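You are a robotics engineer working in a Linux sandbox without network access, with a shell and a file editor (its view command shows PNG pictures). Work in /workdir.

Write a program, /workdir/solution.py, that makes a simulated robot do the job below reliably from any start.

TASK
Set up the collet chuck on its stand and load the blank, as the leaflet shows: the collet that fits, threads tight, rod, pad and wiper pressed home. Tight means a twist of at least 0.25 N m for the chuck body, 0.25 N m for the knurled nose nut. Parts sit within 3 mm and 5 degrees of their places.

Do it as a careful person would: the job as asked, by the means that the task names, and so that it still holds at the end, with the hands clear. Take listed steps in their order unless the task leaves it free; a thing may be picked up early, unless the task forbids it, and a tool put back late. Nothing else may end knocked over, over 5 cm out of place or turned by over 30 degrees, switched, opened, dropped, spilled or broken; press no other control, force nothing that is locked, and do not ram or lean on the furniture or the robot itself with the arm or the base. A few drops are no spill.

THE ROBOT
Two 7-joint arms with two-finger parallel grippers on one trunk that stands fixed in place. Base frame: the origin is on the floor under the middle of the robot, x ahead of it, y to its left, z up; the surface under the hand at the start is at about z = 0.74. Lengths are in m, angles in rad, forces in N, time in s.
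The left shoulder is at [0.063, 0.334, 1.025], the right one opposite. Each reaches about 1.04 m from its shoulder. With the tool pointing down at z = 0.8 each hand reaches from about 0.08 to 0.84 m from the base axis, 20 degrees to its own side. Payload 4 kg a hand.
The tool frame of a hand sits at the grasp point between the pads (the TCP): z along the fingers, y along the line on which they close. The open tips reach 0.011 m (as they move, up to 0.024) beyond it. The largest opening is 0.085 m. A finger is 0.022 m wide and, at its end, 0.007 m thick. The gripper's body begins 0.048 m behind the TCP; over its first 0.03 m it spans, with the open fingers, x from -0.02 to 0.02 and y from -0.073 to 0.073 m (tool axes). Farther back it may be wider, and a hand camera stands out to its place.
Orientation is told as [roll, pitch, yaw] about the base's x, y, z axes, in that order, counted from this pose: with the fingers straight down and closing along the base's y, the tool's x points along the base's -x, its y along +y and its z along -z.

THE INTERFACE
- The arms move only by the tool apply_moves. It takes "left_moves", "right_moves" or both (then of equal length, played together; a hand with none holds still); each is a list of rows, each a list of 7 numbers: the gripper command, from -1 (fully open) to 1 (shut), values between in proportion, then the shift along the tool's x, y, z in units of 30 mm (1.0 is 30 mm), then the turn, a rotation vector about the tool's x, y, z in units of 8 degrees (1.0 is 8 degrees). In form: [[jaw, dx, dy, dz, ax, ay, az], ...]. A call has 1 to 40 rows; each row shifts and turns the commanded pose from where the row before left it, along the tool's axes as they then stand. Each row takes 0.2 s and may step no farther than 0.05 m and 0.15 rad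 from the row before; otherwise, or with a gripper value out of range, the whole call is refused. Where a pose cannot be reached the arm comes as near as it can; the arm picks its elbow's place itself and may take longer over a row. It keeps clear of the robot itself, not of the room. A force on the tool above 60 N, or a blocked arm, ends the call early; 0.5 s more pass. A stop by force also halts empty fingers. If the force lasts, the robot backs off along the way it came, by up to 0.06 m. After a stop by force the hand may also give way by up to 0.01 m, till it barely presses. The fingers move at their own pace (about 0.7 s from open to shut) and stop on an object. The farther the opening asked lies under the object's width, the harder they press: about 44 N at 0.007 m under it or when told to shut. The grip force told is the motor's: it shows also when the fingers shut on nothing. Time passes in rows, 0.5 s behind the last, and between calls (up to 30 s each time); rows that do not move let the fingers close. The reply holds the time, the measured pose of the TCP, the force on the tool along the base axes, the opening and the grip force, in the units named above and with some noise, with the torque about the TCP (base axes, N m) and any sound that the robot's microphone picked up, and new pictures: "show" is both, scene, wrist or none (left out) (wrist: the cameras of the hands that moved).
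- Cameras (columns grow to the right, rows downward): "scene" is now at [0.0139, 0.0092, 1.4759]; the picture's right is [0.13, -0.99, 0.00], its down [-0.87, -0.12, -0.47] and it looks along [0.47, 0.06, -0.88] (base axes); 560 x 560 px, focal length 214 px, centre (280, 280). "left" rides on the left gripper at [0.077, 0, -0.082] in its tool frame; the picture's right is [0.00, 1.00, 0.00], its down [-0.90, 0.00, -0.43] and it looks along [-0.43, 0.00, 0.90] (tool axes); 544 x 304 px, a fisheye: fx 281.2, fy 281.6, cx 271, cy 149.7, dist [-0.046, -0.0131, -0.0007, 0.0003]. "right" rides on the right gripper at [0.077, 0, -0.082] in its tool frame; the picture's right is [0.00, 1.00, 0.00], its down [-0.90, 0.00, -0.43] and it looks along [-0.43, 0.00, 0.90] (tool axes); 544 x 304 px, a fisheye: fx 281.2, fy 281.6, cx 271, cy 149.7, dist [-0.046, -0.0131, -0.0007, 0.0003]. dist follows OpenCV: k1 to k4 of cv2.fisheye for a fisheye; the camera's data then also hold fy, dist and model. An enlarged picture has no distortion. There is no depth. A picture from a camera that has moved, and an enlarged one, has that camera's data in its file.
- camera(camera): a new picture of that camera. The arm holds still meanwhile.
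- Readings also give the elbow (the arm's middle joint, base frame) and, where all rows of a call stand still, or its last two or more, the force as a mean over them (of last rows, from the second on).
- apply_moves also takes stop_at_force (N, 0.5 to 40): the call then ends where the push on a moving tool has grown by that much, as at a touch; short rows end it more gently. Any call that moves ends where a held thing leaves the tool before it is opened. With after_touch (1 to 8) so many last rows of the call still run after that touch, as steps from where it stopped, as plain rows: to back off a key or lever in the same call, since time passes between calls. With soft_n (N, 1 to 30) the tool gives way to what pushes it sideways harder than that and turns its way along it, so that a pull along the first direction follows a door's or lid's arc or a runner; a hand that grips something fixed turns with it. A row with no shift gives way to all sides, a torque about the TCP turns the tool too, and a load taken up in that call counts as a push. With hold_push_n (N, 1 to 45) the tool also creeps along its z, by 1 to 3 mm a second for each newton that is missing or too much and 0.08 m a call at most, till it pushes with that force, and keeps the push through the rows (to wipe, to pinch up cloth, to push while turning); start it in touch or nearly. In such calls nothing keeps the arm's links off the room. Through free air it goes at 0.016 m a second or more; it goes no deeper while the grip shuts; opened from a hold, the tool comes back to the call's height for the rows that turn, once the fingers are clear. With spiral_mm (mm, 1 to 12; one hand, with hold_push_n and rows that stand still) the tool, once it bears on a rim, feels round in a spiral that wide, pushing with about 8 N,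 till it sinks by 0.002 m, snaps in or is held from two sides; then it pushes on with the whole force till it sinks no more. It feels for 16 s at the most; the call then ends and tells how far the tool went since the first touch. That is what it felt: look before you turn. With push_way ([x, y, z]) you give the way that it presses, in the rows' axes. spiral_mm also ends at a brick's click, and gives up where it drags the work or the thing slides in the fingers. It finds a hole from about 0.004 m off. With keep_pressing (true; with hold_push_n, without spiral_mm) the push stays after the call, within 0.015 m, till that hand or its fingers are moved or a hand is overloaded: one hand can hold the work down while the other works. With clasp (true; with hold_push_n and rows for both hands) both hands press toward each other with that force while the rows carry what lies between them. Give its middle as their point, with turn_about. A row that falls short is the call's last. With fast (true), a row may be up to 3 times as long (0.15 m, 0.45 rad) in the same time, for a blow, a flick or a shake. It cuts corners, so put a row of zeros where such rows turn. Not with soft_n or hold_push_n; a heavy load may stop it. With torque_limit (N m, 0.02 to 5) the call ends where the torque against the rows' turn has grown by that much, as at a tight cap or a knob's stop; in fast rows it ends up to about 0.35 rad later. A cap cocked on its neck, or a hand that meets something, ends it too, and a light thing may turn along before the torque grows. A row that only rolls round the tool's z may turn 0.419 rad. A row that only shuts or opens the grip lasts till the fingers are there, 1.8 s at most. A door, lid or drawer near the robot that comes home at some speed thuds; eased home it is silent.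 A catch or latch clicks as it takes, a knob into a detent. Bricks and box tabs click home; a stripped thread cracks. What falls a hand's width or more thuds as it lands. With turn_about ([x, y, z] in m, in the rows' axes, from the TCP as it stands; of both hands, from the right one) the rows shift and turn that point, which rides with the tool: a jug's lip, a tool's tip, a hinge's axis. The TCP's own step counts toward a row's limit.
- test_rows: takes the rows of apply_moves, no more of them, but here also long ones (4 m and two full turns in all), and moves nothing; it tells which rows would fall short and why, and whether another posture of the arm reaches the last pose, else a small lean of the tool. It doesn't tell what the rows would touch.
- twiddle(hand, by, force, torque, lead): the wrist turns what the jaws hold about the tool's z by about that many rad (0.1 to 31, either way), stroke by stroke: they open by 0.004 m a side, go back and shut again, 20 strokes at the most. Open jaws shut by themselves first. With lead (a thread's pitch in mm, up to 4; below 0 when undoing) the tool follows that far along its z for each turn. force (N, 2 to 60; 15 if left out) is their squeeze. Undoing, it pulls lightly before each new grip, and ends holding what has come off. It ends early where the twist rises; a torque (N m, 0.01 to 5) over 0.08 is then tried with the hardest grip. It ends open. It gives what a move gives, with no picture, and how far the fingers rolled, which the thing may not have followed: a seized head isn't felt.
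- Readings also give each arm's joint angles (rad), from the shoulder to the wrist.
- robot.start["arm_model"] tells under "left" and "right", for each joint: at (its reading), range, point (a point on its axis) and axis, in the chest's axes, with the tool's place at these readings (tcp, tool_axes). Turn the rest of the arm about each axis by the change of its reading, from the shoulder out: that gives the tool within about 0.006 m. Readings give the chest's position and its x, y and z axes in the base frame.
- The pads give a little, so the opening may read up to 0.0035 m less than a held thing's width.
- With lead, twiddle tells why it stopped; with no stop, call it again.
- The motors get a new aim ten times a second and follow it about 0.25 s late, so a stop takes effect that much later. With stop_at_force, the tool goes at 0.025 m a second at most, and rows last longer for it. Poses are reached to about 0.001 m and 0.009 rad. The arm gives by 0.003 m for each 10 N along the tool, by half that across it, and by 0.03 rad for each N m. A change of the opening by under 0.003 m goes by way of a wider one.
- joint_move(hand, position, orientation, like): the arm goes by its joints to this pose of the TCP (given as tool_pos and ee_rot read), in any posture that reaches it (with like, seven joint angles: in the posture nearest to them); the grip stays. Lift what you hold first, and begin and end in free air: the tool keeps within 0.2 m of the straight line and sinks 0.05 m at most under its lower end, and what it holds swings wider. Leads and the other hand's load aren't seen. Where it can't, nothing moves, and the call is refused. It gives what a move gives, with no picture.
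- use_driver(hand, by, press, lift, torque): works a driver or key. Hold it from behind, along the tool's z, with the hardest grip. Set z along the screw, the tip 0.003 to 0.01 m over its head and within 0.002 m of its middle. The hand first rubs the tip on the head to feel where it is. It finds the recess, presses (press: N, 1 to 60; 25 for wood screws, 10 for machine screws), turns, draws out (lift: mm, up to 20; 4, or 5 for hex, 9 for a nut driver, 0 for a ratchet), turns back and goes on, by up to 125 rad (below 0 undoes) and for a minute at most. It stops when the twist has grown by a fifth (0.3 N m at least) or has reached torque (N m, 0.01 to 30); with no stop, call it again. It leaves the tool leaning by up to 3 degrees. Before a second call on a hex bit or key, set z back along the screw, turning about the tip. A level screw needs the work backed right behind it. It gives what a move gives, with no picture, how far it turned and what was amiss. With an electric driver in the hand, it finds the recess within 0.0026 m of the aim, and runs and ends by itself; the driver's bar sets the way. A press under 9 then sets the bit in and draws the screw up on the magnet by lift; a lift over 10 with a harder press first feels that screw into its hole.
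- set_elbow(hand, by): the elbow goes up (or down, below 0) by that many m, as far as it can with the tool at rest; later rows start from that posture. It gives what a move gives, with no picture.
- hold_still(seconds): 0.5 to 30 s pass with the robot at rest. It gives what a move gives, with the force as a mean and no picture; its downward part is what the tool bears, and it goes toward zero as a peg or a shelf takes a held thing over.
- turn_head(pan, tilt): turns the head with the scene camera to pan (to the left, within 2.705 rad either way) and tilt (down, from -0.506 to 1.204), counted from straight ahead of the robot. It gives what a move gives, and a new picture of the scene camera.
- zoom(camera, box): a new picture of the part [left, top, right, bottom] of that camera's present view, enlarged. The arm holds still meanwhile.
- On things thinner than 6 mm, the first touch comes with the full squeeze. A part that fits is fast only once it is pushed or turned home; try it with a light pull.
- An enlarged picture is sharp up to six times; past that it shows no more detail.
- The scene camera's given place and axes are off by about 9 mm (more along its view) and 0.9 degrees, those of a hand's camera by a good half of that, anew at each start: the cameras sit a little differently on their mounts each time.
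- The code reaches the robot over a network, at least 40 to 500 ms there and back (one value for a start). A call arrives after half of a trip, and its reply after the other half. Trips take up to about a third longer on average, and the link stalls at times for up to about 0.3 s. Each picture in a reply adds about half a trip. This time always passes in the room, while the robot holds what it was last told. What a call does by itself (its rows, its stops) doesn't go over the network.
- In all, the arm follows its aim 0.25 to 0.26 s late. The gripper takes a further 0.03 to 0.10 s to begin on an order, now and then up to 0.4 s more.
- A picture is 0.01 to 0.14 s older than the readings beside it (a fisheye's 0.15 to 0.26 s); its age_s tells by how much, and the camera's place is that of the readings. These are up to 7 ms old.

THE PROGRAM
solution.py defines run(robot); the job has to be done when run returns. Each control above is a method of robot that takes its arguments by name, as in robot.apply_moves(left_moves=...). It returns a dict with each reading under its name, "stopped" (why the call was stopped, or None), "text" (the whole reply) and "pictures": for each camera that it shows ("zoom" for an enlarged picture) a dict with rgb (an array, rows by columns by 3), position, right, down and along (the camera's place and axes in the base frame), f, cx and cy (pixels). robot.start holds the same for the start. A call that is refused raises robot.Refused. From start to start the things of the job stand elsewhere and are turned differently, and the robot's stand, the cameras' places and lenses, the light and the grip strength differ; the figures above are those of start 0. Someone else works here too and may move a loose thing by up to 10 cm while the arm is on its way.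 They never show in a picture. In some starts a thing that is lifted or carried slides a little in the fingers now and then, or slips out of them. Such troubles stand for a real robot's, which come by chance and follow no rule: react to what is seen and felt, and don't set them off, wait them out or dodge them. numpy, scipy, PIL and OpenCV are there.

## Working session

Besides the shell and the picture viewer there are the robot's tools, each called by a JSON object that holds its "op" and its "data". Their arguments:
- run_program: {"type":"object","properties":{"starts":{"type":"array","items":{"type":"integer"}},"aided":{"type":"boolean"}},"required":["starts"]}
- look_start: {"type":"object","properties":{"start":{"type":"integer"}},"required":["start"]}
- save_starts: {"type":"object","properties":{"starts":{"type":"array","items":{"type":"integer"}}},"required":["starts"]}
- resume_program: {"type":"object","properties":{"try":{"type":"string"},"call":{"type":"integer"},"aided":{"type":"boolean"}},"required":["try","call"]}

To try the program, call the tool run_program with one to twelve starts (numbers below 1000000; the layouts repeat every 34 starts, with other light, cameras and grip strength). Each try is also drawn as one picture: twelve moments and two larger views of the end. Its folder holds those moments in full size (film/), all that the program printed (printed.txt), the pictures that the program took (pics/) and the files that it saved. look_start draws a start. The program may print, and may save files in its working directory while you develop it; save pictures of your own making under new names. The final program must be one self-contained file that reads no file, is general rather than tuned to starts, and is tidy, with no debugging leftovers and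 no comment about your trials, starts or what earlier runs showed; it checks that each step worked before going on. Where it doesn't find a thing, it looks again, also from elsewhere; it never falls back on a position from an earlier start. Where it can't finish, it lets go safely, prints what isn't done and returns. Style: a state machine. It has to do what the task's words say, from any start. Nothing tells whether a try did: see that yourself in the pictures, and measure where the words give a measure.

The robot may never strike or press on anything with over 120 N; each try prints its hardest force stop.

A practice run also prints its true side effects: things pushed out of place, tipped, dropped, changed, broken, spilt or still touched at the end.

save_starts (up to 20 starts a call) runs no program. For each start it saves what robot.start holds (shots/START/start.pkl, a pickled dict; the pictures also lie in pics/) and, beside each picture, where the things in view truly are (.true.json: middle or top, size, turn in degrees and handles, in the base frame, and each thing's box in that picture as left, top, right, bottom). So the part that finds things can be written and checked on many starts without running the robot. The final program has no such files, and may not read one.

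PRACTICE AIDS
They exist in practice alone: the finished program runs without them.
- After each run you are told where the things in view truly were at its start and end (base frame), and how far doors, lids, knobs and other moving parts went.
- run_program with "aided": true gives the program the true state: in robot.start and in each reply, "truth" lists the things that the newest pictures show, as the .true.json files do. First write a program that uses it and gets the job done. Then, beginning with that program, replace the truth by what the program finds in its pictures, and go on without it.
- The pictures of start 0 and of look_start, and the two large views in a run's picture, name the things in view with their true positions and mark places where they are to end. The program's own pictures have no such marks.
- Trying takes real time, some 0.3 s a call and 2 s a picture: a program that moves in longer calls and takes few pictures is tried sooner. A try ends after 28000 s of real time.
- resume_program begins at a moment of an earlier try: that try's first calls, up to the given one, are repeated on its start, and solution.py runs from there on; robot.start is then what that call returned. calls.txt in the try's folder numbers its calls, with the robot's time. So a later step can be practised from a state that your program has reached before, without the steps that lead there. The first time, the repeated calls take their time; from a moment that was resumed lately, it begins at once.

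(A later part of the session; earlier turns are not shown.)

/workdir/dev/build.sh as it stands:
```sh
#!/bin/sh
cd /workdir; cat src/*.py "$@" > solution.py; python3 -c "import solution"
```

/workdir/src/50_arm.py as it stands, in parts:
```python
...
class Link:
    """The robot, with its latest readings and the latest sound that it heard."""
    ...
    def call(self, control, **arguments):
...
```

```bash
cd /workdir; for s in 14 19; do grep -E "twid|FAKE|SCREW|VERIFY (chuck|knur)|fit (chuck body|d nose nut).* (81|121)\.\]" runs/019_start$s/log.txt | sed 's/ J \[.*//; s/fingers rolled/rolled/; s/the twist at the wrist rose to//; s/ F \[.*\] w / w /; s/tool \[.*|//' | cut -c1-175; done; grep -n "pop" runs/01[2-9]*/log.txt | cut -c1-150
```

```text
== SCREW chuck body (call 151) cpu 30
  #152 269.1 l twidd0 p [595.  -90.2 101.7] spin 5.1 lean 0.016 w 68.2 rolled: 6.283 strokes: 3
  #153 301.7 l twidd0 p [595.4 -90.1  98. ] spin 5.1 lean 0.019 w 68.2 rolled: 6.283 strokes: 3
  #154 334.0 l twidd0 p [595.  -90.3  94.5] spin 5.1 lean 0.028 w 68.2 rolled: 6.283 strokes: 3
  #155 347.3 l twidd0 p [595.3 -89.9  95.5] spin 5.3 lean 0.014 w 68.2 rolled: 0.035 strokes: 2 stopped:  the torque asked for
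  #156 360.5 l twidd0 p [595.7 -89.8  95.3] spin 5.6 lean 0.007 w 67.7 rolled: 0.244 strokes: 2 stopped:  the torque asked for
== VERIFY chuck body (call 158) cpu 30
    @160 fit chuck body 0.61 [594.7 -90.3  81.3] tilt 0.1  T [595. -90.  81.] tilt 0 yaw 132.0
== FAKE not home
== SCREW chuck body (call 160) cpu 31
  #166 401.1 l twidd0 p [594.6 -89.9  96.8] spin 2.4 lean 0.006 w 68.5 rolled: -6.283 strokes: 3
  #167 431.7 l twidd0 p [595.1 -90.   93.7] spin 4.2 lean 0.009 w 68.7 rolled: 5.62 strokes: 4 stopped:  the torque asked for
  #168 439.7 l twidd0 p [594.4 -90.4  94.9] spin 4.9 lean 0.006 w 67.5 rolled: 0.698 strokes: 1
  #169 451.7 l twidd0 p [594.8 -90.1  94.9] spin 5.0 lean 0.011 w 68.7 rolled: 0.017 strokes: 2 stopped:  the torque asked for
== VERIFY chuck body (call 171) cpu 31
    @173 fit chuck body 0.62 [594.9 -90.6  81.7] tilt 0.4  T [595. -90.  81.] tilt 0 yaw 132.0
== SCREW knurled nose nut (call 309) cpu 58
  #310 723.3 r twidd0 p [594.9 -90.3 134.3] spin 5.5 lean 0.006 w 72.5 rolled: 6.283 strokes: 3
  #311 755.7 r twidd0 p [594.7 -90.3 133.9] spin 5.5 lean 0.010 w 72.5 rolled: 6.283 strokes: 3
  #312 787.8 r twidd0 p [594.7 -90.3 133. ] spin 5.5 lean 0.013 w 72.5 rolled: 6.283 strokes: 3
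  #313 800.0 r twidd0 p [595.3 -89.2 133.1] spin 5.6 lean 0.010 w 72.5 rolled: 0.035 strokes: 2 stopped:  the torque asked for
  #314 813.9 r twidd0 p [595.8 -89.4 133. ] spin 6.1 lean 0.011 w 72.5 rolled: 0.436 strokes: 2 stopped:  the torque asked for
== VERIFY knurled nose nut (call 316) cpu 58
    @318 fit d nose nut 0.74 [595.6 -89.4 120.9] tilt 0.0  T [595. -90. 121.] tilt 0 yaw 134.0
== FAKE not home
== SCREW knurled nose nut (call 318) cpu 58
  #325 856.6 r twidd0 p [595.2 -89.7 131.5] spin 2.4 lean 0.009 w 72.4 rolled: -6.283 strokes: 3
  #326 890.1 r twidd0 p [595.4 -90.5 130.8] spin 4.8 lean 0.013 w 72.8 rolled: 6.283 strokes: 4
  #327 903.0 r twidd0 p [595.  -90.8 130.8] spin 5.1 lean 0.012 w 72.4 rolled: 0.209 strokes: 2 stopped:  the torque asked for
  #328 910.7 r twidd0 p [594.4 -91.8 131.4] spin 5.8 lean 0.015 w 72.4 rolled: 0.698 strokes: 1
  #329 939.1 r twidd0 p [594.3 -92.4 132.2] spin 5.3 lean 0.008 w 72.4 rolled: 0.541 strokes: 4 stopped:  the torque asked for
== VERIFY knurled nose nut (call 331) cpu 59
    @333 fit d nose nut 0.72 [595.7 -89.8 120.9] tilt 0.1  T [595. -90. 121.] tilt 0 yaw 133.0
== SCREW chuck body (call 144) cpu 63
  #145 290.5 l twidd0 p [595.1  10.3 101.5] spin 5.1 lean 0.006 w 68.5 rolled: 6.283 strokes: 3
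  #146 323.2 l twidd0 p [594.7  10.1  98.5] spin 5.1 lean 0.015 w 68.5 rolled: 6.283 strokes: 3
  #147 355.8 l twidd0 p [595.7  10.   95.5] spin 5.1 lean 0.022 w 68.5 rolled: 6.283 strokes: 3
  #148 367.8 l twidd0 p [596.2  10.7  96.1] spin 5.2 lean 0.018 w 68.5 rolled: 0.035 strokes: 2 stopped:  the torque asked for
  #149 375.3 l twidd0 p [596.2   9.7  96.3] spin 5.9 lean 0.018 w 67.5 rolled: 0.698 strokes: 1
  #150 394.1 l twidd0 p [595.7  10.3  96.2] spin 5.2 lean 0.009 w 68.5 rolled: 0.017 strokes: 2 stopped:  the torque asked for
== VERIFY chuck body (call 152) cpu 63
    @154 fit chuck body 0.64 [594.1  10.4  81.3] tilt 0.3  T [595.  10.  81.] tilt 0 yaw 128.0
== FAKE not home
== SCREW chuck body (call 154) cpu 63
  #164 439.3 l twidd0 p [594.5  10.5  96.5] spin 2.1 lean 0.014 w 67.5 rolled: -6.283 strokes: 3
  #165 470.2 l twidd0 p [595.   10.7  94.3] spin 3.9 lean 0.015 w 69.0 rolled: 5.637 strokes: 4 stopped:  the torque asked for
  #166 477.4 l twidd0 p [594.2  10.3  95.1] spin 4.6 lean 0.018 w 68.3 rolled: 0.698 strokes: 1
  #167 489.4 l twidd0 p [595.1  10.1  95.2] spin 4.7 lean 0.017 w 68.3 rolled: 0.017 strokes: 2 stopped:  the torque asked for
== VERIFY chuck body (call 169) cpu 63
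    @171 fit chuck body 0.67 [593.8  10.   81.3] tilt 0.1  T [595.  10.  81.] tilt 0 yaw 128.0
== SCREW knurled nose nut (call 301) cpu 83
  #302 752.4 r twidd0 p [594.7  10.2 135.8] spin 3.4 lean 0.016 w 72.4 rolled: 6.283 strokes: 4
  #303 785.2 r twidd0 p [594.6  10.7 135.5] spin 3.5 lean 0.029 w 72.4 rolled: 6.283 strokes: 4
  #304 818.3 r twidd0 p [594.6  10.4 134.5] spin 3.5 lean 0.038 w 72.4 rolled: 6.283 strokes: 4
  #305 830.6 r twidd0 p [596.4  10.3 135.1] spin 3.7 lean 0.030 w 72.4 rolled: 0.017 strokes: 2 stopped:  the torque asked for
  #306 844.3 r twidd0 p [596.1   9.3 135.4] spin 4.3 lean 0.030 w 72.8 rolled: 0.698 strokes: 2
  #307 856.6 r twidd0 p [595.2   9.6 135.3] spin 4.5 lean 0.025 w 72.5 rolled: 0.017 strokes: 2 stopped:  the torque asked for
== VERIFY knurled nose nut (call 309) cpu 83
    @311 fit d nose nut 0.73 [594.6  10.  120.4] tilt 0.1  T [595.  10. 121.] tilt 0 yaw 121.0
== FAKE not home
== SCREW knurled nose nut (call 311) cpu 84
  #315 895.2 r twidd0 p [595.2  10.1 132.5] spin 1.3 lean 0.007 w 72.4 rolled: -6.283 strokes: 3
  #316 925.6 r twidd0 p [594.6   9.5 130.9] spin 2.9 lean 0.004 w 72.4 rolled: 5.463 strokes: 4 stopped:  the torque asked for
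  #317 940.5 r twidd0 p [594.1   9.6 130.7] spin 3.6 lean 0.005 w 72.7 rolled: 0.698 strokes: 2
  #318 952.5 r twidd0 p [594.3  10.  130.9] spin 3.7 lean 0.003 w 72.2 rolled: 0.017 strokes: 2 stopped:  the torque asked for
== VERIFY knurled nose nut (call 320) cpu 84
    @322 fit d nose nut 0.75 [594.6   9.4 121. ] tilt 0.2  T [595.  10. 121.] tilt 0 yaw 121.0
```

```bash
cd /workdir && cat > dev/hc.py <<'E'


def run(robot):
    link=Link(robot); side=min(('left','right'),key=lambda s:robot.start[s+'_tool_pos'][2])
    def go(rows,**k): return link.call('apply_moves',**{side+'_moves':rows},**k)
    def yaw(r): return [t['yaw'] for t in r.get('truth') or [] if t['name'][-4:] in('body',' nut')]
    r=go([[1,0,0,0,0,0,0]]); print('force',r[side+'_finger_force'],r[side+'_width'],yaw(r))
    out=[]
    for i in range(14):
        r=go([[1,0,0,0,0,0,-.125]]); out.append((r[side+'_moment'][2],*yaw(r)))
    print(out)
E
dev/build.sh dev/hc.py
```

```text
(no output)
```

{"op": "resume_program", "data": {"try": "019_start19", "call": 307, "aided": true}}

```text
start 19: the program ran to its end; ended at 872 s after 15 calls; force stops 0; side effects: ck nut is still touched; picture: runs/020_start19/film.png
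truly, at the start (base frame, m): blue spacer ring middle [0.684, 0.052, 0.745], turned -120.0 degrees; red band collet middle [0.698, -0.028, 0.761], turned 9.0 degrees; slim sleeve blank middle [0.744, -0.346, 0.775], turned -57.0 degrees; bronze thrust ring middle [0.644, 0.25, 0.744], turned 158.0 degrees; stop rod middle [0.536, -0.041, 0.762], turned 164.0 degrees; brass stop pad middle [0.607, 0.111, 0.747], turned -48.0 degrees; chuck body middle [0.619, 0.432, 0.771], turned 173.0 degrees; knurled nose nut middle [0.639, -0.15, 0.758], turned 121.0 degrees; orange wiper ring middle [0.539, -0.229, 0.747], turned 32.0 degrees; green band collet middle [0.56, -0.16, 0.761], turned -90.0 degrees; stop rod holder middle [0.56, 0.18, 0.749], turned -90.0 degrees
truly, at the end (base frame, m): blue spacer ring middle [0.596, 0.01, 0.785], turned -127.0 degrees; red band collet middle [0.595, 0.01, 0.848], turned 16.0 degrees; slim sleeve blank middle [0.595, 0.009, 0.871], turned -27.0 degrees; bronze thrust ring middle [0.595, 0.009, 0.868], turned 136.0 degrees; stop rod middle [0.595, 0.01, 0.81], turned 171.0 degrees; brass stop pad middle [0.595, 0.01, 0.829], turned -57.0 degrees; chuck body middle [0.595, 0.01, 0.821], turned 129.0 degrees; knurled nose nut middle [0.595, 0.01, 0.861], turned 123.0 degrees; orange wiper ring middle [0.539, -0.229, 0.747], turned 32.0 degrees; green band collet middle [0.56, -0.16, 0.761], turned -90.0 degrees; stop rod holder middle [0.56, 0.18, 0.749], turned -90.0 degrees; chuck leaflet middle [0.853, 0.006, 0.873], turned -94.0 degrees
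force 21.7 0.0574 [128.0, 121.0]
[(-0.18, 128.0, 121.0), (-0.33, 128.0, 121.0), (-0.33, 128.0, 121.0), (-0.39, 128.0, 121.0), (-0.41, 128.0, 122.0), (-0.4, 128.0, 122.0), (-0.34, 128.0, 122.0), (-0.27, 129.0, 122.0), (-0.35, 129.0, 123.0), (-0.26, 129.0, 123.0), (-0.13, 129.0, 123.0), (-0.14, 129.0, 123.0), (-0.15, 129.0, 123.0), (-0.2, 129.0, 123.0)]
```

```bash
cd /workdir && dev/build.sh dev/logger.py
```

```text
(no output)
```

{"op": "run_program", "data": {"starts": [68,69,70,71,72,73,74,75,76,77,78,79], "aided": true}}

```text
start 68: the program ran to its end; ended at 793 s after 336 calls; force stops 0; side effects: none; picture: runs/021_start68/film.png
truly, at the start (base frame, m): blue spacer ring middle [0.415, 0.287, 0.745], turned 26.0 degrees; red band collet middle [0.438, -0.107, 0.761], turned -9.0 degrees; slim sleeve blank middle [0.626, -0.066, 0.775], turned 87.0 degrees; bronze thrust ring middle [0.66, 0.54, 0.744], turned 19.0 degrees; stop rod middle [0.514, 0.046, 0.762], turned 79.0 degrees; brass stop pad middle [0.433, 0.379, 0.747], turned -19.0 degrees; chuck body middle [0.677, 0.216, 0.771], turned -109.0 degrees; knurled nose nut middle [0.786, -0.257, 0.758], turned 173.0 degrees; orange wiper ring middle [0.655, -0.004, 0.747], turned 6.0 degrees; green band collet middle [0.56, -0.01, 0.761], turned -90.0 degrees; stop rod holder middle [0.56, 0.33, 0.749], turned -90.0 degrees
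truly, at the end (base frame, m): blue spacer ring middle [0.595, 0.16, 0.785], turned 16.0 degrees; red band collet middle [0.595, 0.16, 0.848], turned 24.0 degrees; slim sleeve blank middle [0.596, 0.16, 0.871], turned 104.0 degrees; bronze thrust ring middle [0.596, 0.16, 0.868], turned -18.0 degrees; stop rod middle [0.595, 0.16, 0.81], turned 93.0 degrees; brass stop pad middle [0.595, 0.16, 0.829], turned -44.0 degrees; chuck body middle [0.595, 0.16, 0.821], turned -126.0 degrees; knurled nose nut middle [0.595, 0.16, 0.861], turned -134.0 degrees; orange wiper ring middle [0.595, 0.16, 0.881], turned 18.0 degrees; stop rod holder middle [0.56, 0.33, 0.749], turned -90.0 degrees
The chuck is set up and the blank is loaded.

start 69: the program ran to its end; ended at 890 s after 339 calls; force stops 0; side effects: none; picture: runs/021_start69/film.png
truly, at the start (base frame, m): blue spacer ring middle [0.638, 0.488, 0.745], turned -113.0 degrees; red band collet middle [0.54, 0.084, 0.761], turned 96.0 degrees; slim sleeve blank middle [0.41, 0.048, 0.775], turned 3.0 degrees; bronze thrust ring middle [0.559, 0.591, 0.744], turned 172.0 degrees; stop rod middle [0.635, 0.27, 0.762], turned -114.0 degrees; brass stop pad middle [0.47, 0.291, 0.747], turned 133.0 degrees; chuck body middle [0.512, 0.494, 0.771], turned 54.0 degrees; knurled nose nut middle [0.679, 0.091, 0.758], turned 110.0 degrees; orange wiper ring middle [0.75, -0.141, 0.747], turned 126.0 degrees; green band collet middle [0.56, -0.01, 0.761], turned -90.0 degrees; stop rod holder middle [0.56, 0.33, 0.749], turned -90.0 degrees
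truly, at the end (base frame, m): blue spacer ring middle [0.595, 0.16, 0.785], turned -146.0 degrees; red band collet middle [0.596, 0.16, 0.848], turned 105.0 degrees; slim sleeve blank middle [0.596, 0.16, 0.871], turned 23.0 degrees; bronze thrust ring middle [0.596, 0.16, 0.868], turned 127.0 degrees; stop rod middle [0.595, 0.16, 0.81], turned -125.0 degrees; brass stop pad middle [0.595, 0.16, 0.829], turned 121.0 degrees; chuck body middle [0.595, 0.16, 0.821], turned 7.0 degrees; knurled nose nut middle [0.595, 0.16, 0.861], turned 95.0 degrees; orange wiper ring middle [0.595, 0.16, 0.881], turned 171.0 degrees; stop rod holder middle [0.56, 0.33, 0.749], turned -90.0 degrees
The chuck is set up and the blank is loaded.

start 70: the program ran to its end; ended at 950 s after 396 calls; force stops 0; side effects: none; picture: runs/021_start70/film.png
truly, at the start (base frame, m): blue spacer ring middle [0.795, 0.391, 0.745], turned 120.0 degrees; red band collet middle [0.619, -0.166, 0.761], turned -92.0 degrees; slim sleeve blank middle [0.561, -0.01, 0.775], turned -82.0 degrees; bronze thrust ring middle [0.571, 0.243, 0.744], turned -164.0 degrees; stop rod middle [0.739, 0.176, 0.762], turned -129.0 degrees; brass stop pad middle [0.648, 0.503, 0.747], turned 33.0 degrees; chuck body middle [0.781, 0.282, 0.771], turned -177.0 degrees; knurled nose nut middle [0.528, 0.133, 0.758], turned -46.0 degrees; orange wiper ring middle [0.696, -0.223, 0.747], turned 143.0 degrees; green band collet middle [0.66, -0.06, 0.761], turned -90.0 degrees; stop rod holder middle [0.66, 0.28, 0.749], turned -90.0 degrees
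truly, at the end (base frame, m): blue spacer ring middle [0.696, 0.11, 0.785], turned 113.0 degrees; red band collet middle [0.695, 0.11, 0.848], turned -65.0 degrees; slim sleeve blank middle [0.695, 0.11, 0.871], turned -67.0 degrees; bronze thrust ring middle [0.695, 0.11, 0.868], turned -172.0 degrees; stop rod middle [0.695, 0.11, 0.81], turned -135.0 degrees; brass stop pad middle [0.695, 0.11, 0.829], turned -3.0 degrees; chuck body middle [0.695, 0.11, 0.821], turned 156.0 degrees; knurled nose nut middle [0.695, 0.11, 0.861], turned -62.0 degrees; orange wiper ring middle [0.695, 0.11, 0.881], turned 178.0 degrees
PICK: the blue spacer ring is not where it was
The chuck is set up and the blank is loaded.

start 71: the program ran to its end; ended at 725 s after 337 calls; force stops 0; side effects: none; picture: runs/021_start71/film.png
truly, at the start (base frame, m): blue spacer ring middle [0.441, 0.039, 0.745], turned -104.0 degrees; red band collet middle [0.714, -0.072, 0.761], turned -3.0 degrees; slim sleeve blank middle [0.755, -0.33, 0.775], turned -42.0 degrees; bronze thrust ring middle [0.579, 0.103, 0.744], turned 177.0 degrees; stop rod middle [0.627, 0.17, 0.762], turned -65.0 degrees; brass stop pad middle [0.726, -0.003, 0.747], turned 77.0 degrees; chuck body middle [0.483, 0.246, 0.771], turned -180.0 degrees; knurled nose nut middle [0.444, -0.054, 0.758], turned 174.0 degrees; orange wiper ring middle [0.485, -0.301, 0.747], turned 70.0 degrees; green band collet middle [0.56, -0.16, 0.761], turned -90.0 degrees; stop rod holder middle [0.56, 0.18, 0.749], turned -90.0 degrees
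truly, at the end (base frame, m): blue spacer ring middle [0.595, 0.01, 0.785], turned -98.0 degrees; red band collet middle [0.595, 0.01, 0.848], turned 9.0 degrees; slim sleeve blank middle [0.596, 0.01, 0.871], turned -8.0 degrees; bronze thrust ring middle [0.595, 0.01, 0.868], turned 170.0 degrees; stop rod middle [0.595, 0.01, 0.81], turned -80.0 degrees; brass stop pad middle [0.595, 0.01, 0.829], turned 38.0 degrees; chuck body middle [0.595, 0.01, 0.821], turned 152.0 degrees; knurled nose nut middle [0.595, 0.01, 0.861], turned 156.0 degrees; orange wiper ring middle [0.595, 0.01, 0.881], turned 99.0 degrees
The chuck is set up and the blank is loaded.

start 72: the program ran to its end; ended at 704 s after 303 calls; force stops 0; side effects: none; picture: runs/021_start72/film.png
truly, at the start (base frame, m): blue spacer ring middle [0.426, 0.192, 0.745], turned 1.0 degrees; red band collet middle [0.586, -0.218, 0.761], turned -172.0 degrees; slim sleeve blank middle [0.645, -0.225, 0.775], turned -97.0 degrees; bronze thrust ring middle [0.693, 0.077, 0.744], turned -22.0 degrees; stop rod middle [0.709, 0.461, 0.762], turned -71.0 degrees; brass stop pad middle [0.654, 0.208, 0.747], turned -175.0 degrees; chuck body middle [0.757, 0.355, 0.771], turned 157.0 degrees; knurled nose nut middle [0.655, -0.087, 0.758], turned -61.0 degrees; orange wiper ring middle [0.494, -0.091, 0.747], turned -35.0 degrees; stop rod holder middle [0.56, 0.23, 0.749], turned -90.0 degrees; green band collet middle [0.56, -0.11, 0.761], turned -90.0 degrees
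truly, at the end (base frame, m): blue spacer ring middle [0.595, 0.06, 0.785], turned -5.0 degrees; red band collet middle [0.595, 0.059, 0.848], turned -149.0 degrees; slim sleeve blank middle [0.595, 0.059, 0.871], turned -69.0 degrees; bronze thrust ring middle [0.594, 0.06, 0.868], turned -27.0 degrees; stop rod middle [0.595, 0.06, 0.81], turned -109.0 degrees; brass stop pad middle [0.595, 0.06, 0.829], turned 169.0 degrees; chuck body middle [0.595, 0.06, 0.821], turned 120.0 degrees; knurled nose nut middle [0.595, 0.06, 0.861], turned -62.0 degrees; orange wiper ring middle [0.595, 0.06, 0.881], turned -27.0 degrees
The chuck is set up and the blank is loaded.

start 73: the program ran to its end; ended at 872 s after 348 calls; force stops 0; side effects: none; picture: runs/021_start73/film.png
truly, at the start (base frame, m): blue spacer ring middle [0.426, 0.028, 0.745], turned 124.0 degrees; red band collet middle [0.478, -0.074, 0.761], turned -143.0 degrees; slim sleeve blank middle [0.402, -0.098, 0.775], turned 164.0 degrees; bronze thrust ring middle [0.663, 0.184, 0.744], turned 85.0 degrees; stop rod middle [0.621, 0.13, 0.762], turned 121.0 degrees; brass stop pad middle [0.589, 0.008, 0.747], turned -58.0 degrees; chuck body middle [0.668, 0.347, 0.771], turned 19.0 degrees; knurled nose nut middle [0.706, -0.22, 0.758], turned 64.0 degrees; orange wiper ring middle [0.651, -0.39, 0.747], turned 116.0 degrees; stop rod holder middle [0.56, 0.08, 0.749], turned -90.0 degrees; green band collet middle [0.56, -0.26, 0.761], turned -90.0 degrees
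truly, at the end (base frame, m): blue spacer ring middle [0.595, -0.09, 0.785], turned 125.0 degrees; red band collet middle [0.596, -0.09, 0.848], turned -141.0 degrees; slim sleeve blank middle [0.596, -0.09, 0.871], turned 150.0 degrees; bronze thrust ring middle [0.595, -0.089, 0.868], turned 30.0 degrees; stop rod middle [0.595, -0.09, 0.81], turned 102.0 degrees; brass stop pad middle [0.595, -0.09, 0.829], turned -74.0 degrees; chuck body middle [0.595, -0.09, 0.821], turned -28.0 degrees; knurled nose nut middle [0.595, -0.09, 0.861], turned 63.0 degrees; orange wiper ring middle [0.595, -0.09, 0.881], turned 145.0 degrees; tee-handle hex key middle [0.59, 0.815, 0.795], turned 0.0 degrees; key holder middle [0.59, 0.815, 0.762], turned -90.0 degrees
PICK: the brass stop pad is not where it was
The chuck is set up and the blank is loaded.

start 74: the program ran to its end; ended at 919 s after 371 calls; force stops 0; side effects: none; picture: runs/021_start74/film.png
truly, at the start (base frame, m): blue spacer ring middle [0.689, 0.075, 0.745], turned 16.0 degrees; red band collet middle [0.51, -0.067, 0.761], turned -115.0 degrees; slim sleeve blank middle [0.571, -0.139, 0.775], turned -55.0 degrees; bronze thrust ring middle [0.834, 0.333, 0.744], turned -104.0 degrees; stop rod middle [0.865, 0.258, 0.762], turned 6.0 degrees; brass stop pad middle [0.536, 0.13, 0.747], turned 72.0 degrees; chuck body middle [0.636, 0.262, 0.771], turned 82.0 degrees; knurled nose nut middle [0.741, -0.31, 0.758], turned 105.0 degrees; orange wiper ring middle [0.727, -0.14, 0.747], turned 143.0 degrees; green band collet middle [0.61, -0.21, 0.761], turned -90.0 degrees; stop rod holder middle [0.61, 0.13, 0.749], turned -90.0 degrees
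truly, at the end (base frame, m): blue spacer ring middle [0.645, -0.04, 0.785], turned 6.0 degrees; red band collet middle [0.645, -0.04, 0.848], turned -119.0 degrees; slim sleeve blank middle [0.645, -0.04, 0.871], turned -50.0 degrees; bronze thrust ring middle [0.645, -0.04, 0.868], turned -154.0 degrees; stop rod middle [0.645, -0.04, 0.81], turned 19.0 degrees; brass stop pad middle [0.645, -0.04, 0.829], turned 62.0 degrees; chuck body middle [0.645, -0.04, 0.821], turned 48.0 degrees; knurled nose nut middle [0.645, -0.04, 0.861], turned 112.0 degrees; orange wiper ring middle [0.645, -0.04, 0.881], turned 154.0 degrees
The chuck is set up and the blank is loaded.

start 75: the program ran to its end; ended at 1016 s after 429 calls; force stops 0; side effects: none; picture: runs/021_start75/film.png
truly, at the start (base frame, m): blue spacer ring middle [0.479, 0.046, 0.745], turned 7.0 degrees; red band collet middle [0.78, -0.252, 0.761], turned 20.0 degrees; slim sleeve blank middle [0.776, -0.333, 0.775], turned -125.0 degrees; bronze thrust ring middle [0.628, 0.494, 0.744], turned 129.0 degrees; stop rod middle [0.722, 0.016, 0.762], turned 101.0 degrees; brass stop pad middle [0.689, 0.24, 0.747], turned 153.0 degrees; chuck body middle [0.745, 0.521, 0.771], turned -168.0 degrees; knurled nose nut middle [0.523, -0.276, 0.758], turned 71.0 degrees; orange wiper ring middle [0.723, -0.149, 0.747], turned 44.0 degrees; green band collet middle [0.61, -0.11, 0.761], turned -90.0 degrees; stop rod holder middle [0.61, 0.23, 0.749], turned -90.0 degrees
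truly, at the end (base frame, m): blue spacer ring middle [0.645, 0.061, 0.785], turned 16.0 degrees; red band collet middle [0.646, 0.06, 0.848], turned 76.0 degrees; slim sleeve blank middle [0.645, 0.061, 0.871], turned -76.0 degrees; bronze thrust ring middle [0.646, 0.061, 0.868], turned 93.0 degrees; stop rod middle [0.645, 0.06, 0.81], turned 105.0 degrees; brass stop pad middle [0.645, 0.06, 0.829], turned 145.0 degrees; chuck body middle [0.645, 0.06, 0.821], turned 143.0 degrees; knurled nose nut middle [0.645, 0.06, 0.861], turned 99.0 degrees; orange wiper ring middle [0.645, 0.06, 0.881], turned 79.0 degrees
PICK: the brass stop pad is not where it was
INSPECT: the left hand did not arrive: stopped in row 3 (left hand): the held thing left the tool; the commanded pose is now the measured one
The chuck is set up and the blank is loaded.

start 76: the program ran to its end; ended at 911 s after 391 calls; force stops 0; side effects: none; picture: runs/021_start76/film.png
truly, at the start (base frame, m): blue spacer ring middle [0.769, 0.196, 0.745], turned 176.0 degrees; red band collet middle [0.727, -0.163, 0.761], turned 131.0 degrees; slim sleeve blank middle [0.715, -0.232, 0.775], turned 71.0 degrees; bronze thrust ring middle [0.632, 0.214, 0.744], turned 148.0 degrees; stop rod middle [0.611, 0.022, 0.762], turned -114.0 degrees; brass stop pad middle [0.609, 0.295, 0.747], turned -36.0 degrees; chuck body middle [0.718, 0.314, 0.771], turned 138.0 degrees; knurled nose nut middle [0.428, -0.046, 0.758], turned -39.0 degrees; orange wiper ring middle [0.599, -0.281, 0.747], turned 75.0 degrees; stop rod holder middle [0.61, 0.13, 0.749], turned -90.0 degrees; green band collet middle [0.61, -0.21, 0.761], turned -90.0 degrees
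truly, at the end (base frame, m): blue spacer ring middle [0.645, -0.04, 0.785], turned 162.0 degrees; red band collet middle [0.645, -0.04, 0.848], turned 145.0 degrees; slim sleeve blank middle [0.645, -0.04, 0.871], turned 90.0 degrees; bronze thrust ring middle [0.646, -0.04, 0.868], turned 109.0 degrees; stop rod middle [0.645, -0.04, 0.81], turned -121.0 degrees; brass stop pad middle [0.645, -0.04, 0.829], turned -65.0 degrees; chuck body middle [0.645, -0.04, 0.821], turned 103.0 degrees; knurled nose nut middle [0.645, -0.04, 0.861], turned -65.0 degrees; orange wiper ring middle [0.645, -0.04, 0.881], turned 95.0 degrees
PICK: the red band collet is not where it was
The chuck is set up and the blank is loaded.

start 77: the program ran to its end; ended at 736 s after 329 calls; force stops 0; side effects: none; picture: runs/021_start77/film.png
truly, at the start (base frame, m): blue spacer ring middle [0.453, 0.409, 0.745], turned -140.0 degrees; red band collet middle [0.588, -0.238, 0.761], turned 4.0 degrees; slim sleeve blank middle [0.725, -0.374, 0.775], turned -164.0 degrees; bronze thrust ring middle [0.446, 0.094, 0.744], turned -19.0 degrees; stop rod middle [0.698, 0.024, 0.762], turned 159.0 degrees; brass stop pad middle [0.494, 0.017, 0.747], turned -95.0 degrees; chuck body middle [0.662, 0.176, 0.771], turned -30.0 degrees; knurled nose nut middle [0.464, -0.188, 0.758], turned -95.0 degrees; orange wiper ring middle [0.684, -0.072, 0.747], turned 100.0 degrees; green band collet middle [0.56, -0.16, 0.761], turned -90.0 degrees; stop rod holder middle [0.56, 0.18, 0.749], turned -90.0 degrees
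truly, at the end (base frame, m): blue spacer ring middle [0.595, 0.01, 0.785], turned 178.0 degrees; red band collet middle [0.594, 0.01, 0.848], turned 27.0 degrees; slim sleeve blank middle [0.594, 0.01, 0.871], turned -128.0 degrees; bronze thrust ring middle [0.594, 0.01, 0.868], turned -34.0 degrees; stop rod middle [0.595, 0.01, 0.81], turned 154.0 degrees; brass stop pad middle [0.595, 0.01, 0.829], turned -78.0 degrees; chuck body middle [0.595, 0.01, 0.821], turned -54.0 degrees; knurled nose nut middle [0.595, 0.01, 0.861], turned -99.0 degrees; orange wiper ring middle [0.595, 0.01, 0.881], turned 109.0 degrees
PICK: the brass stop pad is not where it was
The chuck is set up and the blank is loaded.

start 78: the program ran to its end; ended at 809 s after 308 calls; force stops 0; side effects: none; picture: runs/021_start78/film.png
truly, at the start (base frame, m): blue spacer ring middle [0.416, 0.03, 0.745], turned 21.0 degrees; red band collet middle [0.546, -0.425, 0.761], turned 110.0 degrees; slim sleeve blank middle [0.589, -0.32, 0.775], turned 122.0 degrees; bronze thrust ring middle [0.434, 0.344, 0.744], turned -114.0 degrees; stop rod middle [0.702, 0.104, 0.762], turned 138.0 degrees; brass stop pad middle [0.417, -0.058, 0.747], turned 9.0 degrees; chuck body middle [0.536, -0.133, 0.771], turned -26.0 degrees; knurled nose nut middle [0.683, -0.086, 0.758], turned -14.0 degrees; orange wiper ring middle [0.641, -0.247, 0.747], turned 141.0 degrees; green band collet middle [0.56, -0.21, 0.761], turned -90.0 degrees; stop rod holder middle [0.56, 0.13, 0.749], turned -90.0 degrees
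truly, at the end (base frame, m): blue spacer ring middle [0.595, -0.039, 0.785], turned 28.0 degrees; red band collet middle [0.596, -0.039, 0.848], turned 150.0 degrees; slim sleeve blank middle [0.596, -0.039, 0.871], turned 149.0 degrees; bronze thrust ring middle [0.596, -0.039, 0.868], turned -149.0 degrees; stop rod middle [0.595, -0.04, 0.81], turned 122.0 degrees; brass stop pad middle [0.595, -0.04, 0.829], turned 21.0 degrees; chuck body middle [0.595, -0.04, 0.821], turned -26.0 degrees; knurled nose nut middle [0.595, -0.04, 0.861], turned -25.0 degrees; orange wiper ring middle [0.595, -0.04, 0.881], turned 162.0 degrees; tee-handle hex key middle [0.59, 0.865, 0.795], turned 0.0 degrees
The chuck is set up and the blank is loaded.

start 79: the program ran to its end; ended at 865 s after 352 calls; force stops 0; side effects: none; picture: runs/021_start79/film.png
truly, at the start (base frame, m): blue spacer ring middle [0.481, 0.284, 0.745], turned 79.0 degrees; red band collet middle [0.62, -0.123, 0.761], turned 87.0 degrees; slim sleeve blank middle [0.432, -0.216, 0.775], turned 81.0 degrees; bronze thrust ring middle [0.613, 0.411, 0.744], turned 153.0 degrees; stop rod middle [0.562, 0.079, 0.762], turned -31.0 degrees; brass stop pad middle [0.755, 0.057, 0.747], turned 130.0 degrees; chuck body middle [0.658, 0.307, 0.771], turned 22.0 degrees; knurled nose nut middle [0.661, -0.427, 0.758], turned 78.0 degrees; orange wiper ring middle [0.621, -0.266, 0.747], turned 140.0 degrees; green band collet middle [0.56, -0.16, 0.761], turned -90.0 degrees; stop rod holder middle [0.56, 0.18, 0.749], turned -90.0 degrees; chuck leaflet middle [0.891, -0.014, 0.873], turned -88.0 degrees
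truly, at the end (base frame, m): blue spacer ring middle [0.596, 0.01, 0.785], turned 55.0 degrees; red band collet middle [0.595, 0.011, 0.848], turned 98.0 degrees; slim sleeve blank middle [0.596, 0.011, 0.871], turned 96.0 degrees; bronze thrust ring middle [0.596, 0.011, 0.868], turned 114.0 degrees; stop rod middle [0.595, 0.01, 0.81], turned -35.0 degrees; chuck body middle [0.595, 0.01, 0.821], turned -15.0 degrees; knurled nose nut middle [0.595, 0.01, 0.861], turned 103.0 degrees; orange wiper ring middle [0.595, 0.01, 0.881], turned 167.0 degrees
PICK: the brass stop pad is not where it was
The chuck is set up and the blank is loaded.
```

```bash
cd /workdir && ls && ls runs | tail -30 && cat dev/build.sh && wc -l src/*.py
```

```text
dev
mont.py
pics
runs
shots
solution.py
src
src_v1
src_v2
start0
015_start37
015_start39
015_start42
015_start44
015_start46
016_start14
016_start15
016_start16
016_start17
016_start18
016_start19
016_start20
016_start21
017_start14
018_start19
019_start14
019_start19
020_start19
021_start68
021_start69
021_start70
021_start71
021_start72
021_start73
021_start74
021_start75
021_start76
021_start77
021_start78
021_start79
#!/bin/sh
cd /workdir; cat src/*.py "$@" > solution.py; python3 -c "import solution"
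   82 src/10_head.py
  215 src/20_parts.py
  303 src/30_view.py
  106 src/40_bench.py
  251 src/50_arm.py
  689 src/60_job.py
 1646 total
```

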